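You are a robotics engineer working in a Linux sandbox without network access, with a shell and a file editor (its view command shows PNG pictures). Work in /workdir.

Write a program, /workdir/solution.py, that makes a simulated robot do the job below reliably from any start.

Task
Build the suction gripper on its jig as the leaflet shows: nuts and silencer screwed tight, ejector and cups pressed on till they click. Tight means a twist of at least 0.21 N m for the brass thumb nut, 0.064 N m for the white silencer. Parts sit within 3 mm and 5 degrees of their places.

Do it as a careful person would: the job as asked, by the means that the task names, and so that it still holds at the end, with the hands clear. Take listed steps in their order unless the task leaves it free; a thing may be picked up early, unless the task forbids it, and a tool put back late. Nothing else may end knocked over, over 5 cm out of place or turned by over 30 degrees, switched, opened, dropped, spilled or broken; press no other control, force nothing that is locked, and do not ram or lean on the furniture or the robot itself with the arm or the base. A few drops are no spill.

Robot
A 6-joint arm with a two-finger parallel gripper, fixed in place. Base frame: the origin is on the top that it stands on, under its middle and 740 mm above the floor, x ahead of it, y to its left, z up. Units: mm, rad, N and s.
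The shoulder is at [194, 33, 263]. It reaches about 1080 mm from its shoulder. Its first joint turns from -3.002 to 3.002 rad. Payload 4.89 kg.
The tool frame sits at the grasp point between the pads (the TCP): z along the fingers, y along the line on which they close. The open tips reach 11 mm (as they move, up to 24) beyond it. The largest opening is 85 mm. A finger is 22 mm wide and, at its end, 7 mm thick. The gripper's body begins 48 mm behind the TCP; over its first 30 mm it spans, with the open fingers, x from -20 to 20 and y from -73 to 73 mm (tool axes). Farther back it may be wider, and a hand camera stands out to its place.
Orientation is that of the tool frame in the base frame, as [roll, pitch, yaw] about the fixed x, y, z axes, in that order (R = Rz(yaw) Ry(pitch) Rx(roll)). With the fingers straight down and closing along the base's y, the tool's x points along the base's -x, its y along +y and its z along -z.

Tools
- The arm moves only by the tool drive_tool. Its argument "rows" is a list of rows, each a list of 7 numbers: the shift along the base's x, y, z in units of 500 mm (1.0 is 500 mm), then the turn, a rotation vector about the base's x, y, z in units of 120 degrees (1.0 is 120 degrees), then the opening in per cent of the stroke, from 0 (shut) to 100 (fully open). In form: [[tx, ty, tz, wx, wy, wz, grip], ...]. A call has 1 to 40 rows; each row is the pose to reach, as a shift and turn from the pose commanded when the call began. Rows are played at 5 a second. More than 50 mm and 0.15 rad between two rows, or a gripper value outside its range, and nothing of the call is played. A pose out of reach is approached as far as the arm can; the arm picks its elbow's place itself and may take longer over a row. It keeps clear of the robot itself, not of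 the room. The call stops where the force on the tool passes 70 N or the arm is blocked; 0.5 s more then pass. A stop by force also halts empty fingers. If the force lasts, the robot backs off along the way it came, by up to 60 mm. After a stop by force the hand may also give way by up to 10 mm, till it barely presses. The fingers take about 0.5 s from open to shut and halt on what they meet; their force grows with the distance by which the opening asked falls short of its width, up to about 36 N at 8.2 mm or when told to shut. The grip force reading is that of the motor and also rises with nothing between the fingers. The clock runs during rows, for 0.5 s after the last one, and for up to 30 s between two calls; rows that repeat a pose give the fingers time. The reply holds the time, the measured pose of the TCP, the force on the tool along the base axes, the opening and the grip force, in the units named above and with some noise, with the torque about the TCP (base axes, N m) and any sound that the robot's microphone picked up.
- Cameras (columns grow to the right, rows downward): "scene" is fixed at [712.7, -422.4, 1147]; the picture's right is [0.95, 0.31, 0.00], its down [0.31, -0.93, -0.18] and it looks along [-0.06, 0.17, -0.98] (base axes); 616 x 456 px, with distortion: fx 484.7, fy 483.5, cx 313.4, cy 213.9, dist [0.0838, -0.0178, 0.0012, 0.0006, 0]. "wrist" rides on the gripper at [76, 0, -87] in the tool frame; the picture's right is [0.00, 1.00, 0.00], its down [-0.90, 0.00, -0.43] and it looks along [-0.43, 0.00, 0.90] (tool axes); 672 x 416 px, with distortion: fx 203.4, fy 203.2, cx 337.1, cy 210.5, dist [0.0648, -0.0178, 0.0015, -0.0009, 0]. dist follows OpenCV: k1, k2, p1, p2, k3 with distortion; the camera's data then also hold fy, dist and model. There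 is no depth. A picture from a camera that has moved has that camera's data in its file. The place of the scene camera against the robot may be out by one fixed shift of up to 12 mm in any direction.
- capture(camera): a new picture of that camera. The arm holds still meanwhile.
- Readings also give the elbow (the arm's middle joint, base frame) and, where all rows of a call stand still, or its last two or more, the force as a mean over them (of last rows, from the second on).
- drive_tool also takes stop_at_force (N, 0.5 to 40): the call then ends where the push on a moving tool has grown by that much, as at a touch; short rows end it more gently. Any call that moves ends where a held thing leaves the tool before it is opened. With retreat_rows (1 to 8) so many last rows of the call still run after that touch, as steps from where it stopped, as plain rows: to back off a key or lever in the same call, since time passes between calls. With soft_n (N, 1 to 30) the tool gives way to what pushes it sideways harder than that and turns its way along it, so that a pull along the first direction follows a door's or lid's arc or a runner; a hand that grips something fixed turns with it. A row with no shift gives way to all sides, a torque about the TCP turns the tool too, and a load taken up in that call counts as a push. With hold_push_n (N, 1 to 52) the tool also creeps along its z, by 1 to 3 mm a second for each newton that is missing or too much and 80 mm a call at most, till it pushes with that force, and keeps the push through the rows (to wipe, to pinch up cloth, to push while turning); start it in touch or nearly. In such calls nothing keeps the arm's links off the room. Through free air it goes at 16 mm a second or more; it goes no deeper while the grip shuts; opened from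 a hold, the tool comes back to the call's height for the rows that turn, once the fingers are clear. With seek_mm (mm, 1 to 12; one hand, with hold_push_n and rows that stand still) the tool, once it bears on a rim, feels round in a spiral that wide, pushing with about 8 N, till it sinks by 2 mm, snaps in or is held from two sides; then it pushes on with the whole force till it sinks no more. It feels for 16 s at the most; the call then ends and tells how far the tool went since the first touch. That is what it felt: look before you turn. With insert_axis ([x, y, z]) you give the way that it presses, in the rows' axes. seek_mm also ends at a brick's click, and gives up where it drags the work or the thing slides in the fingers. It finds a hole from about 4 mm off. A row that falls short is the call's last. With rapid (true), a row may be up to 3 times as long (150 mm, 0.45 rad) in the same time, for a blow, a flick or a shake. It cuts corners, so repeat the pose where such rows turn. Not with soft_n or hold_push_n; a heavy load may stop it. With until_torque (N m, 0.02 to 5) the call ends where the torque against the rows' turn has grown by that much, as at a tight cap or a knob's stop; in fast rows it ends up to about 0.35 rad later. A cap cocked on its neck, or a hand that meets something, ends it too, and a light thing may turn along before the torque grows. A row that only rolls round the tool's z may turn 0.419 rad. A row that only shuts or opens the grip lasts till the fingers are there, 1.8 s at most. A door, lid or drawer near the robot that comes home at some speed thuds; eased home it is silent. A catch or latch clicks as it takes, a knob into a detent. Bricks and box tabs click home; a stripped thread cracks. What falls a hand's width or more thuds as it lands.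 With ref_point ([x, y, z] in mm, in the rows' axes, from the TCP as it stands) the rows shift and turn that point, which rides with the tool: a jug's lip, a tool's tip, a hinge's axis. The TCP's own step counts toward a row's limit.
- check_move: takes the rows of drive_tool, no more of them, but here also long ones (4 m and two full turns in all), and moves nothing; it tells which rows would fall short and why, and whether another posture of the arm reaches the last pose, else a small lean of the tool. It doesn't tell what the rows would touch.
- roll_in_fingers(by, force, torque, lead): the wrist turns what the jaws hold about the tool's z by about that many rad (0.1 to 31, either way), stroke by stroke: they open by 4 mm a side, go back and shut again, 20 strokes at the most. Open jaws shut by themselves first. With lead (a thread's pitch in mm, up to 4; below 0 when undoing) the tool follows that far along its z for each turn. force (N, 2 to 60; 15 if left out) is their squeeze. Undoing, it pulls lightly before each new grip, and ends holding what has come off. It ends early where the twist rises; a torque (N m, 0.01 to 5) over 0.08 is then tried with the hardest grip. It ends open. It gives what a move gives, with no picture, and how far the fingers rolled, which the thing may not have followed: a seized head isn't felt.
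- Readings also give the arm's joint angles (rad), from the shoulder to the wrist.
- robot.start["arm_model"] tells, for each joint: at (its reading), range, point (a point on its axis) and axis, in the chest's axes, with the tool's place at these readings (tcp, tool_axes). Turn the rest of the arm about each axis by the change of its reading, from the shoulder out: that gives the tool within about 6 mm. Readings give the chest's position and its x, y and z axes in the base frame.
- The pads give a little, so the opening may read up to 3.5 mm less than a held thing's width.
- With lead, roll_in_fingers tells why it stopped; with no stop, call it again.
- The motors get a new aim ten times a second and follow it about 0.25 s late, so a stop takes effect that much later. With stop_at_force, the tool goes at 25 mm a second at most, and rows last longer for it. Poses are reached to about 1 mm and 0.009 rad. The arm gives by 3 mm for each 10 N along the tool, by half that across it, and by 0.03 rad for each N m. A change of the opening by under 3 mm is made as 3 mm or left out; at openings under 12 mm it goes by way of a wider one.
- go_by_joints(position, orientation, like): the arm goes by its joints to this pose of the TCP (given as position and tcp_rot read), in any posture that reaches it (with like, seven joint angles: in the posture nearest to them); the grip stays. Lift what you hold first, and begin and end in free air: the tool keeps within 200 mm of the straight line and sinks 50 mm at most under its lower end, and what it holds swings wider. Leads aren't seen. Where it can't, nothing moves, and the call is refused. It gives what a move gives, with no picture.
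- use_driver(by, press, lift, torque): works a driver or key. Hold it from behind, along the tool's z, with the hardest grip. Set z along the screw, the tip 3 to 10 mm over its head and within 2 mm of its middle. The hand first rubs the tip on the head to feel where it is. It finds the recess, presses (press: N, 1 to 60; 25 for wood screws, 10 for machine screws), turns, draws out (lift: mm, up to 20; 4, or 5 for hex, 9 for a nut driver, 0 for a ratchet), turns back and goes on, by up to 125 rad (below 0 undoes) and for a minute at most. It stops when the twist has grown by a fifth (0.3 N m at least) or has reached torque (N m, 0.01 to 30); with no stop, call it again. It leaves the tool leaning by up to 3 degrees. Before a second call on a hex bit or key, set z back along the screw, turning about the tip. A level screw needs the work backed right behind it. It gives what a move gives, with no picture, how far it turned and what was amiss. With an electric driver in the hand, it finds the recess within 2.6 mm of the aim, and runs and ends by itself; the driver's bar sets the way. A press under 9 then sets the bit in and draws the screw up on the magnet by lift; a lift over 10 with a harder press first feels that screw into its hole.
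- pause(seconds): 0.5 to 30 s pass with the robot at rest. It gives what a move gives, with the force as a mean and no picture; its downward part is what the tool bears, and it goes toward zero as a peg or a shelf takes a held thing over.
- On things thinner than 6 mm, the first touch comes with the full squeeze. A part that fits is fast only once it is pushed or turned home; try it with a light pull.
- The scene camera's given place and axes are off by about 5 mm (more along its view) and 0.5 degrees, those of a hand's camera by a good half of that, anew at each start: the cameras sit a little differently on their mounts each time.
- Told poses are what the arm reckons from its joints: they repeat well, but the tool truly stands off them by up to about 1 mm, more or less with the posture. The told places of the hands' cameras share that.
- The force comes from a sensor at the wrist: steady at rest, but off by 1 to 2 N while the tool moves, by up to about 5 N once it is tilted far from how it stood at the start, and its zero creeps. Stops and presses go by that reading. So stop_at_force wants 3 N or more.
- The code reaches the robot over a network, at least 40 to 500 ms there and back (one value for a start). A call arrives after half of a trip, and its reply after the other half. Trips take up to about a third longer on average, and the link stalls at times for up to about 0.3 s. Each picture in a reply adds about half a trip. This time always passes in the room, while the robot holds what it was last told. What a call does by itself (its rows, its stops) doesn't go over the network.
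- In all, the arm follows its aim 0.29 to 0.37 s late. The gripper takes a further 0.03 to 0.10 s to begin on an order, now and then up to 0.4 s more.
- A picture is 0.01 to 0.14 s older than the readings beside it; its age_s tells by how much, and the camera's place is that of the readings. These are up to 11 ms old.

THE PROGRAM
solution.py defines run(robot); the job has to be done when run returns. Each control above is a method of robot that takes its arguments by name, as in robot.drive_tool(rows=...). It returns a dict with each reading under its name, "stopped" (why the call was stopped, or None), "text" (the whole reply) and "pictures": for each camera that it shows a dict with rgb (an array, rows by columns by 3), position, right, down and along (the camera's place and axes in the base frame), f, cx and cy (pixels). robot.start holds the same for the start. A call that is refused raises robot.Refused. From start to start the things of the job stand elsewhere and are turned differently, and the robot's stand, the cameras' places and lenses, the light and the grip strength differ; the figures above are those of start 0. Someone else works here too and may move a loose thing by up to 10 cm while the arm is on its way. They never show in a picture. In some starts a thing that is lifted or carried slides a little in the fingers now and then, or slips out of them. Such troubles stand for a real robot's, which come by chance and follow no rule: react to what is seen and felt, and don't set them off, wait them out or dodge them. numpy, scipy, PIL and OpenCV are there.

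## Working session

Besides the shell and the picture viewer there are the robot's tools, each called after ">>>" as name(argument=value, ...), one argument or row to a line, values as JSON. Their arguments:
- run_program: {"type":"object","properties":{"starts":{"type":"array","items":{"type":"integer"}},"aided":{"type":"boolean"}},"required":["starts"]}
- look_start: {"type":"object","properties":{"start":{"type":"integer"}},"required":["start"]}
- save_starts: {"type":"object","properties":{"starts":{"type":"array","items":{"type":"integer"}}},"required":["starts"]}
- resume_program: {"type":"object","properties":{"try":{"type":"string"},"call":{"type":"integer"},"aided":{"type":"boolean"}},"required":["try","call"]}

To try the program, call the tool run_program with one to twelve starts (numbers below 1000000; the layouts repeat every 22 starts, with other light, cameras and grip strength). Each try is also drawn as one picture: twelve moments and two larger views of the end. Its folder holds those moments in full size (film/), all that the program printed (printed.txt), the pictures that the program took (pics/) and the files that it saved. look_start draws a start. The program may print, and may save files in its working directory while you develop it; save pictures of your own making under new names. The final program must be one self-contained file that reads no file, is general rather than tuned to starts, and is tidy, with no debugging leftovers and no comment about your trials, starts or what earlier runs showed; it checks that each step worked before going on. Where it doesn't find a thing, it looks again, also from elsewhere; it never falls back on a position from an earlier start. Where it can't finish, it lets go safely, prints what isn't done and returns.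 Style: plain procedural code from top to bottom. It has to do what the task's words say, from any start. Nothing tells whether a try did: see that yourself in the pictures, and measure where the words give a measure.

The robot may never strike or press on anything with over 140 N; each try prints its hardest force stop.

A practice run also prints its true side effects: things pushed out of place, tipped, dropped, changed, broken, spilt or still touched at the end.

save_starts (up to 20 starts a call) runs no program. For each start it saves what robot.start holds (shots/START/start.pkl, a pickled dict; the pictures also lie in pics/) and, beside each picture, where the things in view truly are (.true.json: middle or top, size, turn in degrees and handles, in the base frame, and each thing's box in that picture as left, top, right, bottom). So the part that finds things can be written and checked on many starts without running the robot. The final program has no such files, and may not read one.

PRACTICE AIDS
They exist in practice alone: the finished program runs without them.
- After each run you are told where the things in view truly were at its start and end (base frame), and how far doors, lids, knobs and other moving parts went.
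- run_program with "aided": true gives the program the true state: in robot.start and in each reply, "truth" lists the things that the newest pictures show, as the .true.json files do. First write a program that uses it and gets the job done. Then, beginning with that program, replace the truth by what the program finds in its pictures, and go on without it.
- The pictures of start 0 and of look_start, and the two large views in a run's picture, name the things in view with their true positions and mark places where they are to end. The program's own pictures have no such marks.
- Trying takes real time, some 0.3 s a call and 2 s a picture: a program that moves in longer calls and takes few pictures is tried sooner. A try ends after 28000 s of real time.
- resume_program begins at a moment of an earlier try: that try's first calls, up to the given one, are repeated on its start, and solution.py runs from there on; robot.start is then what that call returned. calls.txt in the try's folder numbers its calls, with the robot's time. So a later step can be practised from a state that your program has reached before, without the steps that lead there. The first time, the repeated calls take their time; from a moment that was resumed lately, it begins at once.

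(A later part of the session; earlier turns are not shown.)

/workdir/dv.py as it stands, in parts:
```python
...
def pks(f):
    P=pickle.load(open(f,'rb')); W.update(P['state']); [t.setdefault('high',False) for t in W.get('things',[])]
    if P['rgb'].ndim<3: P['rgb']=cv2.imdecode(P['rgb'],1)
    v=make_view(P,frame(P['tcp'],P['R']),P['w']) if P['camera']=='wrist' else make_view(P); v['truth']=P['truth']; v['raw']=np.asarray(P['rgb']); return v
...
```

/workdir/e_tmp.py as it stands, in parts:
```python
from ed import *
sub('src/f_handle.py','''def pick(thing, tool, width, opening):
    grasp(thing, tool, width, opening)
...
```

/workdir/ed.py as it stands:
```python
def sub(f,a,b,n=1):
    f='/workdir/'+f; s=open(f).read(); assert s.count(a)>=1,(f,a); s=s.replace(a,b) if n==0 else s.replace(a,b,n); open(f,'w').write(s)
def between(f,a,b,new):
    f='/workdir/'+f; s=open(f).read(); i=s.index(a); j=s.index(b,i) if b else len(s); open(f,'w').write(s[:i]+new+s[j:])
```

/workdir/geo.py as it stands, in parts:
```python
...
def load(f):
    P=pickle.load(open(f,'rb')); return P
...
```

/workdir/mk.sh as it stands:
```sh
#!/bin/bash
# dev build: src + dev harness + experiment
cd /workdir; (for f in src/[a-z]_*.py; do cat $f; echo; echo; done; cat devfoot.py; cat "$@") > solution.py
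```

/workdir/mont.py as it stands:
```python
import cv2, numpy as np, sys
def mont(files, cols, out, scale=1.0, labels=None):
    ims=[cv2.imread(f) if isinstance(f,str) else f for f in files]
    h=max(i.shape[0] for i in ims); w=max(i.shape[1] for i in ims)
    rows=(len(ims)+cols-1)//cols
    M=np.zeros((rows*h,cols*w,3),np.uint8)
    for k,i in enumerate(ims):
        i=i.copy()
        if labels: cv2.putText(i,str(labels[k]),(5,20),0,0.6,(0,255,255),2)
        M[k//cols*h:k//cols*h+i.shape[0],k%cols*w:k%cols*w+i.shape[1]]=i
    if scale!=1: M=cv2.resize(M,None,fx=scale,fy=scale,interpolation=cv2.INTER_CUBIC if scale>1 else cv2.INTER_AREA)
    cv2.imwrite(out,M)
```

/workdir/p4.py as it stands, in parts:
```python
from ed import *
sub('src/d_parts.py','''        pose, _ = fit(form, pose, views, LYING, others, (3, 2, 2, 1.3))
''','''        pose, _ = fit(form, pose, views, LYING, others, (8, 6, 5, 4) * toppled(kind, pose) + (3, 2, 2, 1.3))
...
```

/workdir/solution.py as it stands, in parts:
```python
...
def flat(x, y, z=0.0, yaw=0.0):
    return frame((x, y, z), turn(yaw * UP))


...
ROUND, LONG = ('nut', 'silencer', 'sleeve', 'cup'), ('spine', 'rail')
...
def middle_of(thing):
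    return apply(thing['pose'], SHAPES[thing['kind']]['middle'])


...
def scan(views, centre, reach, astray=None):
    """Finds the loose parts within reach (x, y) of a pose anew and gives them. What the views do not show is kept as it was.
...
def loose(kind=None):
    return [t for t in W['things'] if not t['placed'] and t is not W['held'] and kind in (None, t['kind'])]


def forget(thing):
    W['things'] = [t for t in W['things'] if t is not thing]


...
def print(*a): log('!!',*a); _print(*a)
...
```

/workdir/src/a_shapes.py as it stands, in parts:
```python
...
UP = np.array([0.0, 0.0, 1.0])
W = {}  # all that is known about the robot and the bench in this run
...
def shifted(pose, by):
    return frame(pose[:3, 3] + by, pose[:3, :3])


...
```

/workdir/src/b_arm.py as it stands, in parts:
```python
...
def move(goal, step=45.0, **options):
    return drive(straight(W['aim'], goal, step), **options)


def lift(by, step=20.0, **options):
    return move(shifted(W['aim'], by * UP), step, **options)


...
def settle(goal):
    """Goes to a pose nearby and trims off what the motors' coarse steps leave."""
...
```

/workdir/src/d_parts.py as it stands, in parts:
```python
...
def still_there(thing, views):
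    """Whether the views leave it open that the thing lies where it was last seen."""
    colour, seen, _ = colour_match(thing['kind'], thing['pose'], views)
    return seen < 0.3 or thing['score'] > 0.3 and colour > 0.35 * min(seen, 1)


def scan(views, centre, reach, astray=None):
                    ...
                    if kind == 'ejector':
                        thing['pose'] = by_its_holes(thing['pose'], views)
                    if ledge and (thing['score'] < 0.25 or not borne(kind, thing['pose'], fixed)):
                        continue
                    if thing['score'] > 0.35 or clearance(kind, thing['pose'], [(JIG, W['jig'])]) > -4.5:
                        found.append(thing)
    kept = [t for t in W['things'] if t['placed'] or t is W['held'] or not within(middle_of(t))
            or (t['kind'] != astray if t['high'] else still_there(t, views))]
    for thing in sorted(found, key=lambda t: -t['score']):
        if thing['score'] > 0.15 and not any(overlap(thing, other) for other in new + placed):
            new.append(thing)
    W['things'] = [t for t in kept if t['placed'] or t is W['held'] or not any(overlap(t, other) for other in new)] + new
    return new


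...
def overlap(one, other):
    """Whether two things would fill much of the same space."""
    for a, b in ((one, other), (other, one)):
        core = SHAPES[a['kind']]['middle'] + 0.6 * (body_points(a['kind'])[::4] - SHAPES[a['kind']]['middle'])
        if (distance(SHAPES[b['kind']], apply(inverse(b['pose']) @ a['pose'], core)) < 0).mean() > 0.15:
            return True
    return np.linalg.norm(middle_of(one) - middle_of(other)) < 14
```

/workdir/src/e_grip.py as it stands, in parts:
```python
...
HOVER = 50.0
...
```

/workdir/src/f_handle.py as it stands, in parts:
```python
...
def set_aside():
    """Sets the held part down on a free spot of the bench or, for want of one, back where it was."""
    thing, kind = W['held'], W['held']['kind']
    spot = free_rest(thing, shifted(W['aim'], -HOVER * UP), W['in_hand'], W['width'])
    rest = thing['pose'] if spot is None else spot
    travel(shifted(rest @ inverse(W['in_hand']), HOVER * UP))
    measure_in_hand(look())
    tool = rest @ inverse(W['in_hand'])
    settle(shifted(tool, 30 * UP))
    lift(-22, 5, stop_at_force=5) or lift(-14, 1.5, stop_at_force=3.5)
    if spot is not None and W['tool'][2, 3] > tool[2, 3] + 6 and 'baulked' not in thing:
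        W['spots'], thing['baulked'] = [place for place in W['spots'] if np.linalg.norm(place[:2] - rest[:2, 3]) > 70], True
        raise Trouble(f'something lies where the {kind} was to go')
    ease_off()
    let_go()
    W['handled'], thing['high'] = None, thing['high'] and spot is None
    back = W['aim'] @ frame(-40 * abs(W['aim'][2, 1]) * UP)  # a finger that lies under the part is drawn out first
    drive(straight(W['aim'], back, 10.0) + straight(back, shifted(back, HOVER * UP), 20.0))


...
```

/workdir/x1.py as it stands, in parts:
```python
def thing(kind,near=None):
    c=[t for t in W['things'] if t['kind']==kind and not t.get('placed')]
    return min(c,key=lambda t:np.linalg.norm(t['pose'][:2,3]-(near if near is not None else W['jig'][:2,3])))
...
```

```bash
cd /workdir && cat devfoot.py | head -80; grep -n -i "again\|aside\|spine" runs/041_start136/log.txt | head -30; ls runs/041_start136 | head -20
```

```text
# ================= dev harness
import pickle, time, traceback, os
np.set_printoptions(suppress=True, precision=2, linewidth=200)
def pp(T): return f"{T[:3,3].round(1)} y{np.degrees(yaw_of(T)):.1f} ax{T[:3,2].round(2)}"
_print=print; _log=[]
def log(*a):
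    if not _log: _log.append(open('log.txt','w'))
    _print(*a,file=_log[0],flush=True)
def print(*a): log('!!',*a); _print(*a)
class Spy:
    def __init__(s, robot, n=0): s.r=robot; s.n=n; s.start=robot.start; s.Refused=robot.Refused; s.truth=robot.start.get('truth'); s.clock=0
    def __getattr__(s, name):
        def call(**kw):
            r=getattr(s.r,name)(**kw); s.n+=1; s.clock=r.get('clock',s.clock)
            if name=='capture':
                s.truth=r.get('truth')
                P=dict(r['pictures'][kw['camera']]); P['tcp']=W['tool'][:3,3]; P['R']=W['tool'][:3,:3]; P['w']=W['opening']; P['truth']=s.truth; P['camera']=kw['camera']
                P['rgb']=cv2.imencode('.png',np.asarray(P['rgb'],np.uint8))[1]
                P['state']={k:v for k,v in W.items() if k in('jig','board','leaflet','eye','things','held','in_hand','tone','mount')}
                pickle.dump(P,open(f'v{s.n:04d}.pkl','wb'))
                log(f'      #{s.n} capture')
            elif name=='check_move':
                if 'every row' not in r['text']: log(f"      #{s.n} check {len(kw['rows'])}",r['text'][:150])
            elif 'position' in r:
                o={k:v for k,v in kw.items() if k!='rows'}
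                extra=[l.replace('the force on the tool changed by as much as was asked','FORCE').split('; the commanded pose')[0][:300] for l in r['text'].split('\n') if l.split(':')[0] not in('clock','position','tcp_rot','force','torque','grip_width','finger_force','joint angles','elbow','chest position','chest axes','truth','mean force',"joints allow a turn about the tool's z of")]
                log(f"      #{s.n} {name[:5]} {len(kw.get('rows',[]))} {list(o.values()) or ''} t{r['clock']} p{r['position']} F{r['force']} w{r['grip_width']}/{r['finger_force']}",*extra)
            return r
        return call
def tell(kind,pose):
    m=apply(pose,SHAPES[kind]['middle']); c=[t for t in W['robot'].truth or [] if t['name'].endswith(kind) and np.linalg.norm(t['centre']-m)<40]
    if not c: return ''
    t=min(c,key=lambda t:np.linalg.norm(t['centre']-m)); return f"err{(m-t['centre']).round(1)} T{t['tilt']}"
def desc(t): return f"{t['kind']}{middle_of(t).round().astype(int)} T{np.degrees(tilt_of(t['pose'])):.0f} {t['score']:.2f}={t['colour']:.2f}*{t['share']:.2f} {tell(t['kind'],t['pose'])}"
def wrap(name,before=None,after=None):
    f=globals()[name]
    def g(*a,**k):
        b=before and before(*a,**k)
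        if isinstance(b,str): log(b)
        r=f(*a,**k)
        if after: log(after(r,b,*a,**k))
        return r
    globals()[name]=g
def _ck(step,*a):
    if step.__name__ in('mount','lay_out'):
        S={k:v for k,v in W.items() if k!='robot'}; S['_n']=W['robot'].n; pickle.dump(S,open(f"ck_{W['robot'].n}.pkl",'wb'))
    return f"== {step.__name__} {a[0] if a and isinstance(a[0],str) else ''} call {W['robot'].n} t{W['robot'].clock} real {time.time()-_t0:.0f}"
_t0=time.time()
wrap('until_done',_ck)
wrap('scan',lambda *a:list(W['things']),lambda r,b,*a:'  scan: '+' | '.join(desc(t) for t in W['things'] if not any(t is x for x in b)))
wrap('calibrate',None,lambda r,b,v:f"  calibrate {r} {pp(W['jig'])} eye {W['eye'][:3,3]} {turn_of(W['eye'][:3,:3])*100}")
wrap('fit_leaflet',lambda v:W['leaflet'],lambda r,b,v:f"  leaflet {r} {pp(b)} -> {pp(W['leaflet'])}")
wrap('grasp',lambda t,tool,w,o:f"  pick {desc(t)} tool {pp(tool)} open {o:.0f}",lambda r,b,t,*a:f"  picked w{W['opening']} in_hand {pp(W['in_hand'])}")
wrap('measure_in_hand',lambda v:W['in_hand'],lambda r,b,v:f"  in_hand moved {(W['in_hand'][:3,3]-b[:3,3]).round(1)} {np.degrees(turn_of(W['in_hand'][:3,:3]@b[:3,:3].T)).round(1)} {tell(W['held']['kind'],W['tool']@W['in_hand'])}")
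wrap('feel_in',lambda k,seat:(W['robot'].n,log('  feel',k,pp(seat))),lambda r,b,k,seat:f"  in after {W['robot'].n-b[0]} calls at {(W['tool'][:3,3]-seat[:3,3]).round(1)}")
wrap('screw',None,lambda r,b,*a:f"  screwed {r:.1f}")
wrap('left_at',None,lambda r,b,k,g:f"  left_at {k} {r and desc(r)} {r and (inverse(g)@r['pose'])[:3,3]}")
wrap('colour_at',None,lambda r,b,k,p,*a:f"  colour {k} {r:.2f} {pp(p)} {tell(k,p)}")
wrap('let_go',lambda:f"  let go {W['held']['kind']} {pp(W['tool']@W['in_hand'])} tool ax {W['tool'][:3,2]}")
_run=run
def run(robot):
    try: _run(Spy(robot))
    except BaseException: log(traceback.format_exc()); raise
    log('real',time.time()-_t0)
def restore(robot, ck):
    S=pickle.loads(ck); n=S.pop('_n'); W.clear(); W.update(S); [W.setdefault(k,v) for k,v in dict(misses=[],cleared=[],handled=None,begun=None).items()]; [t.setdefault('high',False) for t in W['things']]; W['robot']=Spy(robot,n); note_reply(robot.start)

_cm=colour_match; _lo=look_over
def look_over():
    def cm(kind,pose,views,*a):
        r=_cm(kind,pose,views,*a); log(f'  over {kind} {r[0]:.2f} seen {r[1]:.2f}'); return r
    globals()['colour_match']=cm
    try: _lo()
    finally: globals()['colour_match']=_cm
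51:  scan: cup[ 941 -140   16] T0 0.79=0.86*0.78  | sleeve[ 674 -273   21] T0 0.78=0.91*0.70  | rail[ 274 -295   23] T0 0.77=0.83*0.71  | rail[ 363 -249   23] T0 0.77=0.84*0.68  | nut[ 819 -398   16] T0 0.73=0.86*0.68  | cup[ 852 -160   17] T0 0.72=0.86*0.68  | sleeve[ 799 -450   19] T0 0.72=0.83*0.71  | sleeve[ 883 -528   11] T0 0.70=0.82*0.70  | sleeve[ 517 -222   21] T0 0.70=0.83*0.68  | cup[ 602 -386   27] T0 0.69=0.88*0.60  | cup[ 952 -320   25] T0 0.67=0.79*0.70  | spine[ 278 -471   20] T0 0.51=0.62*0.58  | silencer[ 747 -395   18] T89 0.40=0.63*0.54  | ejector[ 207 -330   13] T0 0.37=0.60*0.36  | nut[ 524 -366   18] T0 0.36=0.40*0.78 
102:  scan: sleeve[ 883 -527   11] T0 0.77=0.89*0.71  | rail[ 275 -295   23] T0 0.75=0.83*0.66  | sleeve[ 674 -273   21] T0 0.74=0.89*0.67  | rail[ 363 -248   23] T0 0.74=0.82*0.66  | nut[ 819 -397   16] T0 0.73=0.83*0.74  | cup[ 952 -320   25] T0 0.73=0.85*0.70  | ejector[ 210 -329   13] T0 0.72=0.83*0.62  | cup[ 852 -160   16] T0 0.69=0.82*0.68  | sleeve[ 517 -221   21] T0 0.69=0.84*0.66  | sleeve[ 799 -450   19] T0 0.69=0.82*0.67  | cup[ 941 -139   17] T0 0.67=0.82*0.65  | cup[ 602 -386   27] T0 0.66=0.88*0.56  | spine[ 277 -471   19] T0 0.64=0.74*0.62  | nut[ 524 -366   18] T0 0.60=0.70*0.70  | silencer[ 747 -395   19] T90 0.41=0.63*0.49 
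310:== mount spine call 441 t707.8 real 1243
317:  scan: spine[ 277 -472   19] T0 0.66=0.84*0.53  | rail[ 274 -403   23] T2 0.16=0.45*0.21 
318:  pick spine[ 277 -472   19] T0 0.66=0.84*0.53  tool [ 307.1 -468.2   25.6] y-173.4 ax[ 0. -0. -1.] open 56
322:  colour spine 0.84 [ 277.4 -471.5    0.1] y6.5 ax[-0.  0.  1.] 
335:  let go spine [ 129.5 -370.2    0.8] y-53.8 ax[0. 0. 1.] tool ax [-0.01  0.01 -1.  ]
344:  scan: spine[ 130 -371   20] T0 0.67=0.83*0.55  | ejector[ 188 -319   37] T103 0.16=0.43*0.22 
345:  pick spine[ 130 -371   20] T0 0.67=0.83*0.55  tool [ 152.4 -401.5   26.8] y126.3 ax[-0.23  0.31 -0.92] open 56
349:  colour spine 0.84 [ 129.6 -370.8    0.8] y126.1 ax[ 0. -0.  1.] 
364:!! Trying again: something lies where the spine was to go.
375:  let go spine [ 130.1 -370.9   -0.3] y126.2 ax[-0. -0.  1.] tool ax [-0.09  0.13 -0.99]
384:  scan: spine[ 129 -370   20] T0 0.67=0.83*0.56 
385:  pick spine[ 129 -370   20] T0 0.67=0.83*0.56  tool [ 129.2 -369.9   25.8] y126.1 ax[ 0.  0. -1.] open 56
389:  colour spine 0.83 [ 129.3 -370.1    0.5] y126.2 ax[-0.  0.  1.] 
399:  feel spine [ 549.7 -309.8   65.2] y179.8 ax[-0.01 -0.   -1.  ]
405:  let go spine [ 549.2 -310.4   40.3] y-180.0 ax[-0.  0.  1.] tool ax [-0.   -0.01 -1.  ]
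410:  colour spine 0.78 [ 549.6 -310.6   40. ] y179.9 ax[-0. -0.  1.] 
817:      #969 drive 3 [10, 3.5] t1984.1 p[644.8, -390.6, 130.7] F[-0.5, 1.0, 1.7] w38.8/33.2 the tool went since the first touch: [0.9, 0.7, -9.5] stopped in row 3: it sank and bears again, or is held from two sides
890:      #1045 drive 3 [10, 3.5] t2102.2 p[456.1, -389.6, 131.3] F[-1.9, -1.3, 1.2] w38.4/32.8 the tool went since the first touch: [1.9, 0.9, 0.5] stopped in row 3: it sank and bears again, or is held from two sides
926:      #1080 drive 3 [10, 3.5] t2163.9 p[453.3, -229.5, 130.5] F[1.5, -1.3, 1.0] w39.2/33.1 the tool went since the first touch: [-2.0, 0.8, 0.7] stopped in row 3: it sank and bears again, or is held from two sides
935:== press_again  call 1085 t2172.3 real 2343
940:== press_again  call 1090 t2185.0 real 2350
945:== press_again  call 1095 t2196.3 real 2357
950:== press_again  call 1100 t2207.6 real 2363
955:== press_again  call 1105 t2219.6 real 2369
calls.txt
ck_1012.pkl
ck_1050.pkl
ck_176.pkl
ck_441.pkl
ck_552.pkl
ck_586.pkl
ck_647.pkl
ck_683.pkl
ck_722.pkl
ck_760.pkl
ck_803.pkl
ck_835.pkl
ck_868.pkl
ck_904.pkl
ck_937.pkl
ck_975.pkl
film
film.png
log.txt
```

```bash
cd /workdir && sed -n 336,376p runs/041_start136/log.txt | cut -c1-230; grep -n "pop" runs/041_start136/log.txt | cut -c1-260; grep -c "press_again" runs/041_*/log.txt; grep -n leaflet runs/041_start136/log.txt | cut -c1-200
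```

```text
      #473 drive 3  t768.2 p[147.5, -394.2, 26.1] F[-0.8, -0.1, -0.5] w54.4/0.1
      #474 drive 4  t770.2 p[147.5, -394.2, 76.6] F[-0.6, 0.3, -0.3] w54.8/0.0
      #478 drive 3  t773.6 p[127.7, -364.2, 104.2] F[-0.3, -0.2, 0.1] w85.2/0.1
      #479 drive 1  t774.9 p[127.7, -364.3, 104.2] F[0.0, -0.2, -0.2] w85.2/0.1
      #480 capture
      #484 drive 16  t781.6 p[124.7, -373.4, 104.1] F[-0.1, 0.2, -0.7] w85.2/0.0
      #485 drive 1  t783.0 p[124.8, -373.4, 104.1] F[0.0, 0.1, -0.4] w85.2/0.1
      #486 capture
  scan: spine[ 130 -371   20] T0 0.67=0.83*0.55  | ejector[ 188 -319   37] T103 0.16=0.43*0.22 
  pick spine[ 130 -371   20] T0 0.67=0.83*0.55  tool [ 152.4 -401.5   26.8] y126.3 ax[-0.23  0.31 -0.92] open 56
      #490 drive 16  t796.9 p[152.1, -401.2, 77.4] F[0.3, -0.1, 0.3] w56.4/0.1
      #491 drive 1  t798.3 p[152.1, -401.2, 77.4] F[0.4, 0.0, 0.4] w56.4/0.0
      #492 capture
  colour spine 0.84 [ 129.6 -370.8    0.8] y126.1 ax[ 0. -0.  1.] 
      #493 drive 1  t800.5 p[152.2, -400.8, 47.0] F[-0.7, -0.1, 0.4] w56.4/0.1
      #494 drive 1  t801.8 p[152.1, -400.9, 47.1] F[-0.7, 0.0, 0.5] w56.4/0.0
      #495 drive 4 [6] t803.7 p[152.0, -401.1, 27.7] F[0.8, -0.7, 0.5] w56.4/0.0
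      #496 drive 3  t805.7 p[151.9, -400.9, 27.6] F[0.6, 0.0, 0.1] w44.0/32.9
  picked w44.0 in_hand [24.1  0.  39.2] y0.0 ax[ 0.39 -0.   -0.92]
      #497 drive 3  t807.4 p[151.3, -401.1, 77.8] F[0.8, -0.7, -4.6] w44.0/33.0
      #500 drive 17  t814.0 p[339.7, -137.4, 77.3] F[0.6, 0.3, -4.6] w44.0/32.9
      #501 drive 1  t815.3 p[339.4, -137.3, 77.4] F[0.6, 0.6, -4.2] w44.0/32.6
      #502 capture
  in_hand moved [ 0.6 -0.2  0. ] [ 0.  -0.1 -0.1] 
      #503 drive 1  t817.8 p[340.4, -137.0, 58.5] F[0.2, 1.3, 1.5] w44.0/33.0
      #504 drive 1  t819.4 p[340.2, -136.8, 57.1] F[1.4, 1.1, 2.5] w44.0/33.0
      #505 drive 1  t820.7 p[340.8, -137.4, 56.5] F[-1.2, 1.7, 1.8] w44.0/32.8
      #506 drive 5 [5] t822.4 p[340.8, -137.1, 49.9] F[1.0, 1.7, -2.4] w44.0/32.9 stopped in row 4: FORCE
!! Trying again: something lies where the spine was to go.
      #507 drive 6  t824.7 p[340.4, -137.5, 99.7] F[-0.8, 0.4, -4.2] w44.0/33.2
      #509 drive 16  t831.1 p[151.5, -402.1, 77.6] F[0.3, 0.3, -3.7] w44.0/33.1
      #510 drive 1  t832.4 p[151.5, -402.0, 77.2] F[0.1, 0.4, -4.1] w44.0/32.8
      #511 capture
  in_hand moved [ 3.4 -0.1 -5.4] [ 0.  13.9  0. ] 
      #512 drive 2  t835.1 p[149.2, -398.3, 60.2] F[-0.1, -0.5, -4.6] w44.0/33.2
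      #513 drive 1  t836.5 p[149.1, -397.2, 60.0] F[-0.3, -0.3, -4.7] w44.0/32.7
      #514 drive 1  t837.7 p[149.1, -397.2, 60.2] F[0.1, -0.3, -4.8] w44.0/33.2
      #515 drive 5 [5] t839.9 p[149.4, -397.4, 37.7] F[-0.1, -0.6, -5.0] w44.0/32.7
      #516 drive 10 [3.5] t842.8 p[149.6, -397.4, 28.8] F[-0.2, -0.3, -4.2] w44.0/32.7 stopped in row 10: FORCE
  let go spine [ 130.1 -370.9   -0.3] y126.2 ax[-0. -0.  1.] tool ax [-0.09  0.13 -0.99]
      #517 drive 3  t844.7 p[149.6, -397.4, 28.8] F[0.0, -0.2, -0.3] w54.8/0.1
640:      #796 drive 10 [3.5] t1618.5 p[548.8, -309.9, 113.9] F[-0.6, -0.3, -0.3] w21.6/32.6 heard: pop stopped in row 10: FORCE
runs/041_start132/log.txt:0
runs/041_start133/log.txt:0
runs/041_start134/log.txt:0
runs/041_start135/log.txt:0
runs/041_start136/log.txt:5
runs/041_start137/log.txt:0
runs/041_start138/log.txt:0
runs/041_start139/log.txt:0
runs/041_start140/log.txt:0
runs/041_start141/log.txt:5
runs/041_start144/log.txt:0
runs/041_start146/log.txt:0
14:  leaflet True [474.2 -94.6   0. ] y8.0 ax[0. 0. 1.] -> [468.8 -87.8   0.6] y7.4 ax[0. 0. 1.]
26:  leaflet True [468.8 -87.8   0.6] y7.4 ax[0. 0. 1.] -> [469.2 -90.4   1.5] y7.2 ax[ 0. -0.  1.]
56:== carry_leaflet  call 96 t148.4 real 331
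63:  leaflet True [469.2 -90.4   1.5] y7.2 ax[ 0. -0.  1.] -> [469.1 -90.4   2. ] y7.2 ax[ 0. -0.  1.]
77:  leaflet True [790.  -91.8   0. ] y7.1 ax[0. 0. 1.] -> [788.6 -89.4   1. ] y6.8 ax[-0. -0.  1.]
978:== carry_leaflet  call 1122 t2244.1 real 2384
985:  leaflet True [788.6 -89.4   1. ] y6.8 ax[-0. -0.  1.] -> [788.4 -89.3   1.4] y6.7 ax[-0. -0.  1.]
999:  leaflet True [469.3 -90.7   0. ] y7.0 ax[0. 0. 1.] -> [469.1 -88.1   0.7] y7.0 ax[ 0.01 -0.    1.  ]
```

```bash
cd /workdir && sed -n 612,660p runs/041_start136/log.txt | cut -c1-250; sed -n 935,945p runs/041_start136/log.txt | cut -c1-200;  grep -n "pop" runs/0[34]*/log.txt | cut -c1-260
```

```text
      #766 capture
      #770 drive 16  t1573.0 p[401.6, -14.6, 101.9] F[-0.2, -0.8, 0.4] w85.2/0.1
      #771 drive 1  t1574.5 p[401.6, -14.6, 101.9] F[-0.4, -1.0, 0.4] w85.2/0.0
      #772 capture
  scan: sleeve[340 -70  11] T0 0.79=0.93*0.69  | sleeve[460 -70  11] T0 0.78=0.91*0.70  | silencer[399  -7  17] T0 0.40=0.60*0.46 
      #776 drive 20  t1583.7 p[401.2, -8.1, 101.4] F[0.4, -0.2, 0.3] w85.2/0.0
      #777 drive 10  t1586.7 p[400.8, -4.7, 101.8] F[0.0, -0.2, 0.3] w85.2/0.2
      #778 drive 1  t1588.0 p[400.8, -4.7, 101.8] F[0.0, -0.4, 0.2] w85.2/0.1
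      #779 capture
  scan: sleeve[460 -70  11] T0 0.79=0.92*0.72  | sleeve[339 -70  11] T0 0.79=0.93*0.70  | silencer[399  -7  17] T0 0.40=0.61*0.44 
  pick silencer[399  -7  17] T0 0.40=0.61*0.44  tool [398.6  -7.2  37.2] y90.0 ax[ 0. -0. -1.] open 34
      #782 drive 3  t1594.3 p[398.4, -7.2, 87.9] F[0.1, -0.7, 0.8] w33.6/0.1
      #783 drive 1  t1595.6 p[398.4, -7.2, 87.9] F[0.1, -0.7, 0.8] w33.6/0.1
      #784 capture
  colour silencer 0.61 [398.7  -7.5   0. ] y0.2 ax[-0. -0.  1.] 
      #785 drive 1  t1597.8 p[398.7, -7.4, 57.8] F[0.4, -0.2, 0.4] w33.6/0.1
      #786 drive 1  t1599.1 p[398.3, -7.3, 57.6] F[0.2, -0.9, -0.2] w33.6/0.0
      #787 drive 4 [6] t1601.0 p[398.6, -7.4, 37.0] F[0.0, -0.5, -0.3] w33.6/0.1
      #788 drive 3  t1602.9 p[398.5, -7.4, 37.1] F[0.0, -0.1, 0.4] w21.6/33.3
  picked w21.6 in_hand [-0.1  0.  37.1] y89.5 ax[ 0. -0. -1.]
      #789 drive 3  t1604.6 p[398.6, -7.3, 86.9] F[-0.1, -0.5, -0.3] w21.6/33.0
      #791 drive 11  t1608.6 p[549.3, -310.9, 149.7] F[0.0, 0.3, 0.1] w21.6/33.0
      #792 drive 1  t1609.9 p[549.4, -310.7, 149.7] F[0.1, 0.1, -0.1] w21.6/32.6
      #793 capture
  in_hand moved [-0.1 -0.   0. ] [0. 0. 0.] 
  feel silencer [ 549.3 -310.1  111.1] y74.3 ax[ 0.  0. -1.]
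      #794 drive 1 [6] t1612.7 p[554.8, -312.3, 127.6] F[0.1, -1.0, 0.0] w21.6/32.7
      #795 drive 8 [3.5] t1615.2 p[555.2, -312.3, 118.9] F[0.1, -0.3, 0.2] w21.6/32.9 stopped in row 8: FORCE
      #796 drive 10 [3.5] t1618.5 p[548.8, -309.9, 113.9] F[-0.6, -0.3, -0.3] w21.6/32.6 heard: pop stopped in row 10: FORCE
  in after 3 calls at [-0.5  0.2  2.8]
      #797 drive 9 [4, 0.15] t1621.4 p[548.8, -309.8, 113.5] F[0.2, -0.2, 3.0] w21.6/33.0
      #798 roll_ 0 [25, 0.9, 0.15] t1681.7 p[549.7, -309.5, 110.9] F[0.1, -0.4, 0.7] w32.4/0.1 heard: snap fingers rolled: 16.057 strokes: 6
      #799 roll_ 0 [25, 0.9, 0.15] t1704.8 p[549.6, -309.6, 110.8] F[0.1, 0.0, 0.4] w32.4/0.1 fingers rolled: 1.501 strokes: 3 stopped: the twist at the wrist rose to the torque asked for
      #800 roll_ 0 [25, 0.9, 0.15] t1716.3 p[549.8, -309.5, 111.0] F[-0.9, -0.2, -0.1] w32.4/0.1 fingers rolled: 0.017 strokes: 2 stopped: the twist at the wrist rose to the torque asked for
  screwed 2.5
      #801 drive 3  t1718.0 p[549.8, -309.3, 161.1] F[-0.4, -0.4, -0.6] w32.4/0.1
      #802 drive 1  t1719.3 p[549.9, -309.4, 161.0] F[-0.4, -0.2, -0.4] w32.4/0.0
      #803 capture
  colour silencer 0.60 [ 548.9 -310.2   74. ] y-15.2 ax[-0. -0.  1.] 
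== mount sleeve call 803 t1719.3 real 2047
      #807 drive 7  t1724.8 p[643.5, -486.6, 94.8] F[-0.3, -0.7, -0.2] w85.2/0.0
      #808 drive 1  t1726.2 p[643.5, -486.5, 94.9] F[-0.3, -0.6, -0.2] w85.2/0.1
      #809 capture
      #813 drive 16  t1732.8 p[635.2, -486.7, 95.0] F[0.3, -0.3, -1.0] w85.2/0.1
      #814 drive 1  t1734.0 p[635.2, -486.7, 95.0] F[0.3, -0.3, -0.8] w85.2/0.1
      #815 capture
  scan: sleeve[ 639 -490   11] T0 0.80=0.91*0.73 
  pick sleeve[ 639 -490   11] T0 0.80=0.91*0.73  tool [ 639.1 -490.3   29. ] y150.0 ax[-0. -0. -1.] open 33
      #818 drive 3  t1738.3 p[638.5, -490.3, 79.0] F[-0.7, -0.4, -0.2] w33.6/0.1
== press_again  call 1085 t2172.3 real 2343
      #1087 drive 8  t2176.5 p[548.3, -310.0, 169.4] F[-0.1, 0.9, -0.3] w35.6/0.0
      #1088 drive 3  t2178.3 p[548.3, -309.7, 120.0] F[-0.1, -0.4, -0.3] w35.6/0.2
      #1089 drive 20 [28] t2183.1 p[549.1, -310.1, 104.3] F[0.0, 0.2, 1.2] w36.8/0.2 stopped in row 20: FORCE
      #1090 drive 3  t2185.0 p[548.5, -309.6, 154.0] F[-0.4, 0.5, -0.5] w35.6/0.1
== press_again  call 1090 t2185.0 real 2350
      #1092 drive 6  t2188.0 p[643.5, -390.1, 213.5] F[-0.3, -0.1, -1.5] w0.0/27.0
      #1093 drive 3  t2189.7 p[643.8, -390.0, 163.7] F[-0.7, -0.3, -1.1] w0.0/27.3
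      #1094 drive 20 [28] t2194.6 p[643.7, -390.2, 149.3] F[-0.4, 1.1, 1.9] w0.0/26.3 stopped in row 20: FORCE
      #1095 drive 3  t2196.3 p[643.3, -390.0, 198.5] F[0.0, 0.2, -0.6] w0.0/27.5
== press_again  call 1095 t2196.3 real 2357
runs/030_start79/log.txt:529:      #406 drive 10 [3.5] t1064.9 p[649.4, -108.6, 115.3] F[1.1, 0.2, -0.2] w21.3/37.7 heard: pop stopped in row 10: FORCE
runs/030_start80/log.txt:651:      #503 roll_ 0 [25, 0.9, 0.15] t1502.7 p[499.2, -358.9, 115.1] F[0.4, -1.2, 0.8] w21.6/35.7 heard: pop fingers rolled: 0.157 strokes: 1 stopped: it has come off its thread and is still held
runs/035_start111/log.txt:493:      #611 drive 10 [3.5] t1109.5 p[500.1, -359.4, 114.0] F[0.4, 0.8, 1.0] w21.2/27.5 heard: pop stopped in row 10: FORCE
runs/035_start112/log.txt:574:      #709 drive 10 [3.5] t1234.2 p[649.7, -10.1, 116.2] F[0.6, 0.1, -0.4] w21.6/42.9 heard: pop stopped in row 10: FORCE
runs/036_start123/log.txt:503:      #608 drive 10 [3.5] t1050.0 p[649.5, -111.3, 115.6] F[-0.4, -0.5, 0.0] w22.1/37.3 heard: pop stopped in row 10: FORCE
runs/041_start136/log.txt:640:      #796 drive 10 [3.5] t1618.5 p[548.8, -309.9, 113.9] F[-0.6, -0.3, -0.3] w21.6/32.6 heard: pop stopped in row 10: FORCE
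runs/041_start141/log.txt:636:      #800 drive 10 [3.5] t1252.9 p[499.8, -359.9, 114.2] F[-0.9, 0.4, 0.7] w21.5/42.8 heard: pop stopped in row 10: FORCE
```

```bash
cd /workdir && python3 -c "
import pickle,cv2,numpy as np
ims=[]
for n in (502,511):
    P=pickle.load(open(f'runs/041_start136/v{n:04d}.pkl','rb'))
    ims.append(cv2.imdecode(P['rgb'],1)[:,:,::-1])
cv2.imwrite('v/a.png',cv2.resize(np.vstack(ims),None,fx=1.4,fy=1.4))
"
```

```text
(no output)
```

View /workdir/v/a.png

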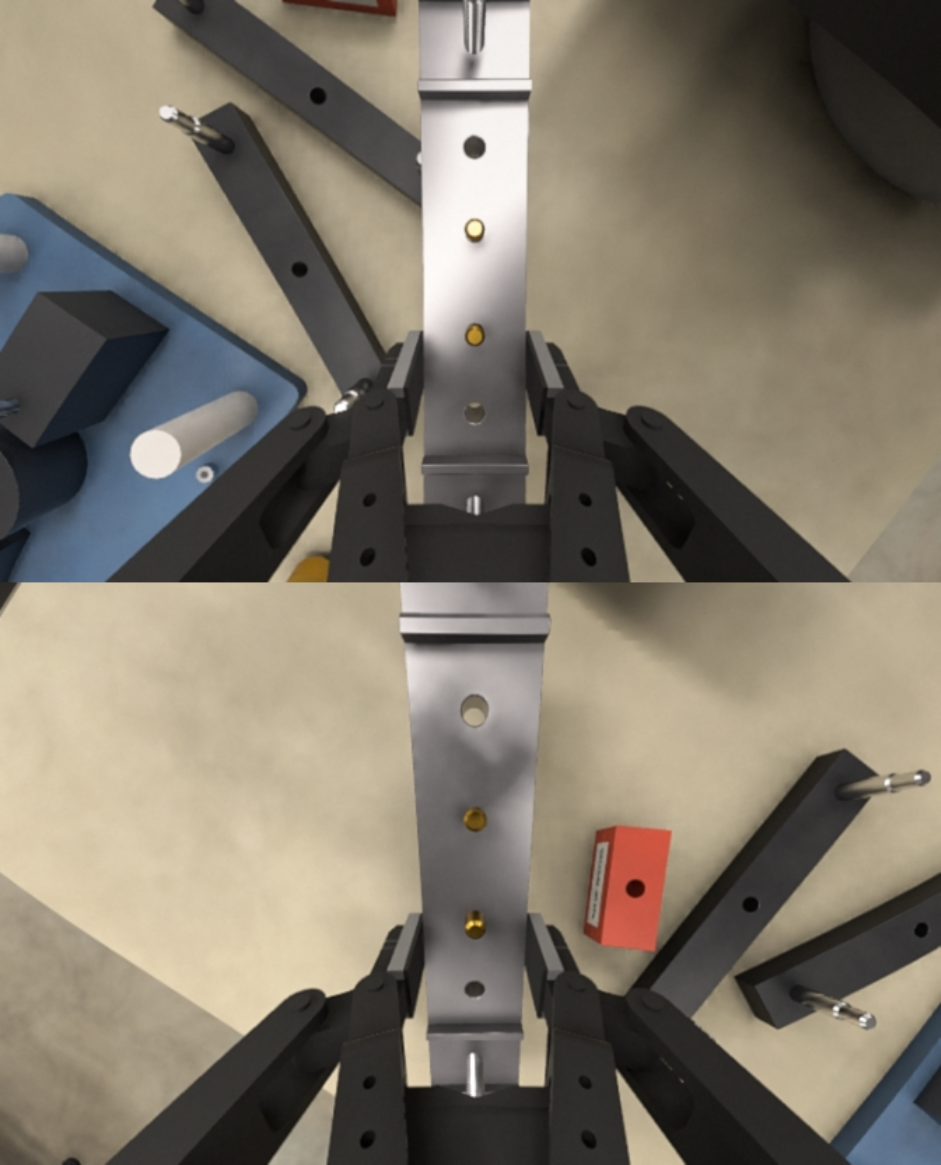

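```bash
cd /workdir && cat dv.py | head -50; sed -n 310,335p runs/041_start136/log.txt | cut -c1-200; grep -n "scan.*rail" runs/041_start136/log.txt | cut -c1-200
```

```text
import pickle, json, glob, sys, time
from mont import mont
for _f in sorted(glob.glob('/workdir/src/[a-y]_*.py')): exec(compile(open(_f).read(),_f,'exec'),globals())
W['eye']=np.eye(4)
np.set_printoptions(suppress=True,precision=2,linewidth=170)
def pk(f):
    P=pickle.load(open(f,'rb')); return make_view(P,frame(P['tcp'],P['R']),P['w'])
def overlay(view,items,others=(),zoom=3,box=None,pad=15):
    E=[seen_edges(f,p,view,others)[1] for f,p in items]; A=np.concatenate(E+[np.zeros((0,2))])
    if box is None:
        if len(A)==0: return np.zeros((50,50,3),np.uint8)
        box=np.r_[np.maximum(A.min(0)-pad,0),A.max(0)+pad].astype(int)
    im=view['image'][box[1]:box[3],box[0]:box[2],::-1].clip(0,255).astype(np.uint8)
    if zoom>20: zoom=zoom/max(im.shape[:2])
    im=cv2.resize(im,None,fx=zoom,fy=zoom,interpolation=cv2.INTER_CUBIC)
    for k,e in enumerate(E):
      for u in e: cv2.circle(im,tuple(np.round(((u-box[:2]+.5)*zoom-.5)*8).astype(int)),6,[(0,255,0),(255,0,255),(0,255,255)][k%3],-1,cv2.LINE_AA,3)
    return im
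def pp(T): return f"{T[:3,3].round(2)} yaw {np.degrees(yaw_of(T)):.2f} ax {T[:3,2].round(3)}"
def pks(f):
    P=pickle.load(open(f,'rb')); W.update(P['state']); [t.setdefault('high',False) for t in W.get('things',[])]
    if P['rgb'].ndim<3: P['rgb']=cv2.imdecode(P['rgb'],1)
    v=make_view(P,frame(P['tcp'],P['R']),P['w']) if P['camera']=='wrist' else make_view(P); v['truth']=P['truth']; v['raw']=np.asarray(P['rgb']); return v
def crop(v,point,half=45,zoom=4):
    u=np.round(project(v,np.array(point,float))).astype(int); im=cv2.copyMakeBorder(v['raw'][...,::-1].copy(),200,200,200,200,0)
    return cv2.resize(im[u[1]+200-half:u[1]+200+half,u[0]+200-half:u[0]+200+half],None,fx=zoom,fy=zoom,interpolation=cv2.INTER_CUBIC)
import kin
def true_things(s):
    out=[]
    for t in kin.truth(s%22):
        k=t['name'].split()[-1]; c=np.array(t['centre'],float); yaw=np.radians(t['yaw'])
        if k not in SHAPES: continue
        if t['tilt']<5: pose=flat(c[0],c[1],t['foot_top_z'][0],yaw+(np.pi/2 if k=='rail' else 0))
        else: pose=frame(c,turn(swing(UP,heading(yaw+np.pi))*t['tilt']/90))@frame(-SHAPES[k]['middle'])
        out.append({'kind':k,'pose':pose,'tilt':t['tilt'],'c':c})
    return out
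def true_leaflet(s):
    L=[t for t in kin.truth(s%22) if t['name']=='leaflet']
    return flat(*L[0]['centre'][:2],0,np.radians(L[0]['yaw']))@flat(0,-96) if L else None
== mount spine call 441 t707.8 real 1243
      #445 drive 16  t721.9 p[280.2, -466.5, 103.5] F[0.8, 0.8, 0.6] w85.2/0.2
      #446 drive 1  t723.3 p[280.3, -466.6, 103.6] F[0.6, 0.6, 0.4] w85.2/0.1
      #447 capture
      #451 drive 16  t729.8 p[271.5, -469.4, 103.5] F[0.2, 0.1, 0.1] w85.2/0.1
      #452 drive 1  t731.2 p[271.5, -469.4, 103.5] F[-0.1, 0.3, -0.1] w85.2/0.0
      #453 capture
  scan: spine[ 277 -472   19] T0 0.66=0.84*0.53  | rail[ 274 -403   23] T2 0.16=0.45*0.21 
  pick spine[ 277 -472   19] T0 0.66=0.84*0.53  tool [ 307.1 -468.2   25.6] y-173.4 ax[ 0. -0. -1.] open 56
      #457 drive 5  t743.9 p[307.2, -468.6, 75.4] F[-0.6, 0.8, -0.2] w56.4/0.1
      #458 drive 1  t745.2 p[307.1, -468.7, 75.5] F[-0.7, 0.7, 0.1] w56.4/0.1
      #459 capture
  colour spine 0.84 [ 277.4 -471.5    0.1] y6.5 ax[-0.  0.  1.] 
      #460 drive 1  t747.4 p[307.1, -468.5, 45.7] F[-0.2, 0.5, 0.3] w56.4/0.0
      #461 drive 4 [6] t749.3 p[307.2, -468.5, 25.7] F[-0.8, 0.0, 0.3] w56.4/0.0
      #462 drive 3  t751.2 p[307.2, -468.1, 25.7] F[0.5, 0.8, 1.4] w44.0/32.9
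  picked w44.0 in_hand [30.   0.  25.6] y-180.0 ax[ 0. -0. -1.]
      #463 drive 3  t753.0 p[306.8, -468.1, 76.0] F[-0.7, 0.2, -4.9] w44.0/32.9
      #467 drive 10  t757.9 p[147.7, -393.7, 75.7] F[-0.4, 0.3, -5.0] w44.0/33.0
      #468 drive 1  t759.2 p[147.9, -393.8, 75.3] F[0.4, 0.0, -5.3] w44.0/32.5
      #469 capture
  in_hand moved [-0.1 -0.2 -0. ] [ 0.  -0.2 -0. ] 
      #470 drive 1  t761.6 p[147.8, -393.8, 55.7] F[0.7, -0.6, -4.8] w44.0/32.7
      #471 drive 5 [5] t763.6 p[147.1, -393.8, 33.6] F[0.0, 0.0, -4.4] w44.0/33.2
      #472 drive 10 [3.5] t766.3 p[147.5, -394.3, 26.1] F[-0.7, -0.3, -4.7] w44.0/32.8 stopped in row 8: FORCE
  let go spine [ 129.5 -370.2    0.8] y-53.8 ax[0. 0. 1.] tool ax [-0.01  0.01 -1.  ]
51:  scan: cup[ 941 -140   16] T0 0.79=0.86*0.78  | sleeve[ 674 -273   21] T0 0.78=0.91*0.70  | rail[ 274 -295   23] T0 0.77=0.83*0.71  | rail[ 363 -249   23] T0 0.77=0.84*0.68  | nut[ 819 -398   16] 
102:  scan: sleeve[ 883 -527   11] T0 0.77=0.89*0.71  | rail[ 275 -295   23] T0 0.75=0.83*0.66  | sleeve[ 674 -273   21] T0 0.74=0.89*0.67  | rail[ 363 -248   23] T0 0.74=0.82*0.66  | nut[ 819 -397   
317:  scan: spine[ 277 -472   19] T0 0.66=0.84*0.53  | rail[ 274 -403   23] T2 0.16=0.45*0.21 
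418:  scan: rail[ 363 -249   23] T0 0.77=0.86*0.65 
452:  scan: ejector[ 210 -329   13] T0 0.81=0.90*0.66  | rail[ 275 -324   23] T0 0.48=0.75*0.38 
459:  scan: ejector[ 210 -330   13] T0 0.74=0.81*0.68  | rail[ 275 -295   23] T0 0.68=0.80*0.60 
466:  scan: ejector[ 210 -330   13] T0 0.87=0.90*0.74  | rail[ 275 -295   23] T0 0.72=0.83*0.62 
```

```bash
cd /workdir && cp -r src src_old7 && python3 - <<'E'
from ed import sub
sub('src/d_parts.py',"""    for thing in sorted(found, key=lambda t: -t['score']):
        if thing['score'] > 0.15 and not any(overlap(thing, other) for other in new + placed):
            new.append(thing)
""","""    for thing in sorted(found, key=lambda t: -t['score']):
        surer = [t for t in kept if t is not W['held'] and t['score'] > thing['score'] + 0.2 and overlap(thing, t) and still_there(t, views)]
        if thing['score'] > 0.15 and not surer and not any(overlap(thing, other) for other in new + placed):
            new.append(thing)
""")
sub('src/f_handle.py',"""    settle(shifted(tool, 30 * UP))
    lift(-22, 5, stop_at_force=5) or lift(-14, 1.5, stop_at_force=3.5)
""","""    move(shifted(tool, HOVER * UP))
    lift(8 - HOVER, 5, stop_at_force=5) or lift(-14, 1.5, stop_at_force=3.5)
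""")
E
cat t20.py; cat mall.sh
```

```text
from dv import *
def tell(truth,t):
    m=middle_of(t); c=[x for x in truth or [] if x['name'].endswith(t['kind']) and np.linalg.norm(x['centre']-m)<30]
    d=f"{t['kind']}{m.round().astype(int)} T{np.degrees(tilt_of(t['pose'])):.0f} {t['score']:.2f}={t['colour']:.2f}*{t['share']:.2f}"
    if not c: return 'FALSE '+d
    x=min(c,key=lambda x:np.linalg.norm(x['centre']-m)); return d+f" err{(m-x['centre']).round(1)} T{x['tilt']}"
def rescan(run,ns,place,reach=70):
    V=[pks(f'runs/{run}/v{n:04d}.pkl') for n in ns]; old=list(W['things']); t0=time.time(); scan(V,flat(*place),(reach,reach))
    print('%.1fs'%(time.time()-t0),' | '.join(tell(V[-1]['truth'],t) for t in W['things'] if not any(t is x for x in old))); return V
#!/bin/bash
# mock on all layouts
(OMP_NUM_THREADS=1 python3 mock.py 0 2 4 6 8 10 12 14 16 18 20 > mock_a.txt 2>&1 &) ; OMP_NUM_THREADS=1 python3 mock.py 1 3 5 7 9 11 13 15 17 19 21 > mock_b.txt 2>&1
while pgrep -f "mock.py 0 2" >/dev/null; do sleep 2; done
cat mock_a.txt mock_b.txt | sort -n | cut -c1-${1:-600}
```

```bash
cd /workdir && python3 - <<'E'
from ed import sub
sub('src/f_handle.py',"""    move(shifted(tool, HOVER * UP))
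    lift(8 - HOVER""","""    settle(shifted(tool, HOVER * UP))
    lift(8 - HOVER""")
E
python3 - <<'E'
from t20 import *
V=[pks(f'runs/041_start136/v{n:04d}.pkl') for n in (447,453)]
forget(loose('spine')[0])
scan(V,flat(277,-471),(70,70))
print([(t['kind'],middle_of(t).round(),round(t['score'],2)) for t in W['things'] if t['kind'] in LONG])
E
./mk.sh /dev/null; python3 -c "import ast;ast.parse(open('solution.py').read())"
```

```text
[('rail', array([ 275., -295.,   23.]), np.float64(0.75)), ('rail', array([ 363., -248.,   23.]), np.float64(0.74)), ('spine', array([ 277., -472.,   19.]), np.float64(0.66))]
```

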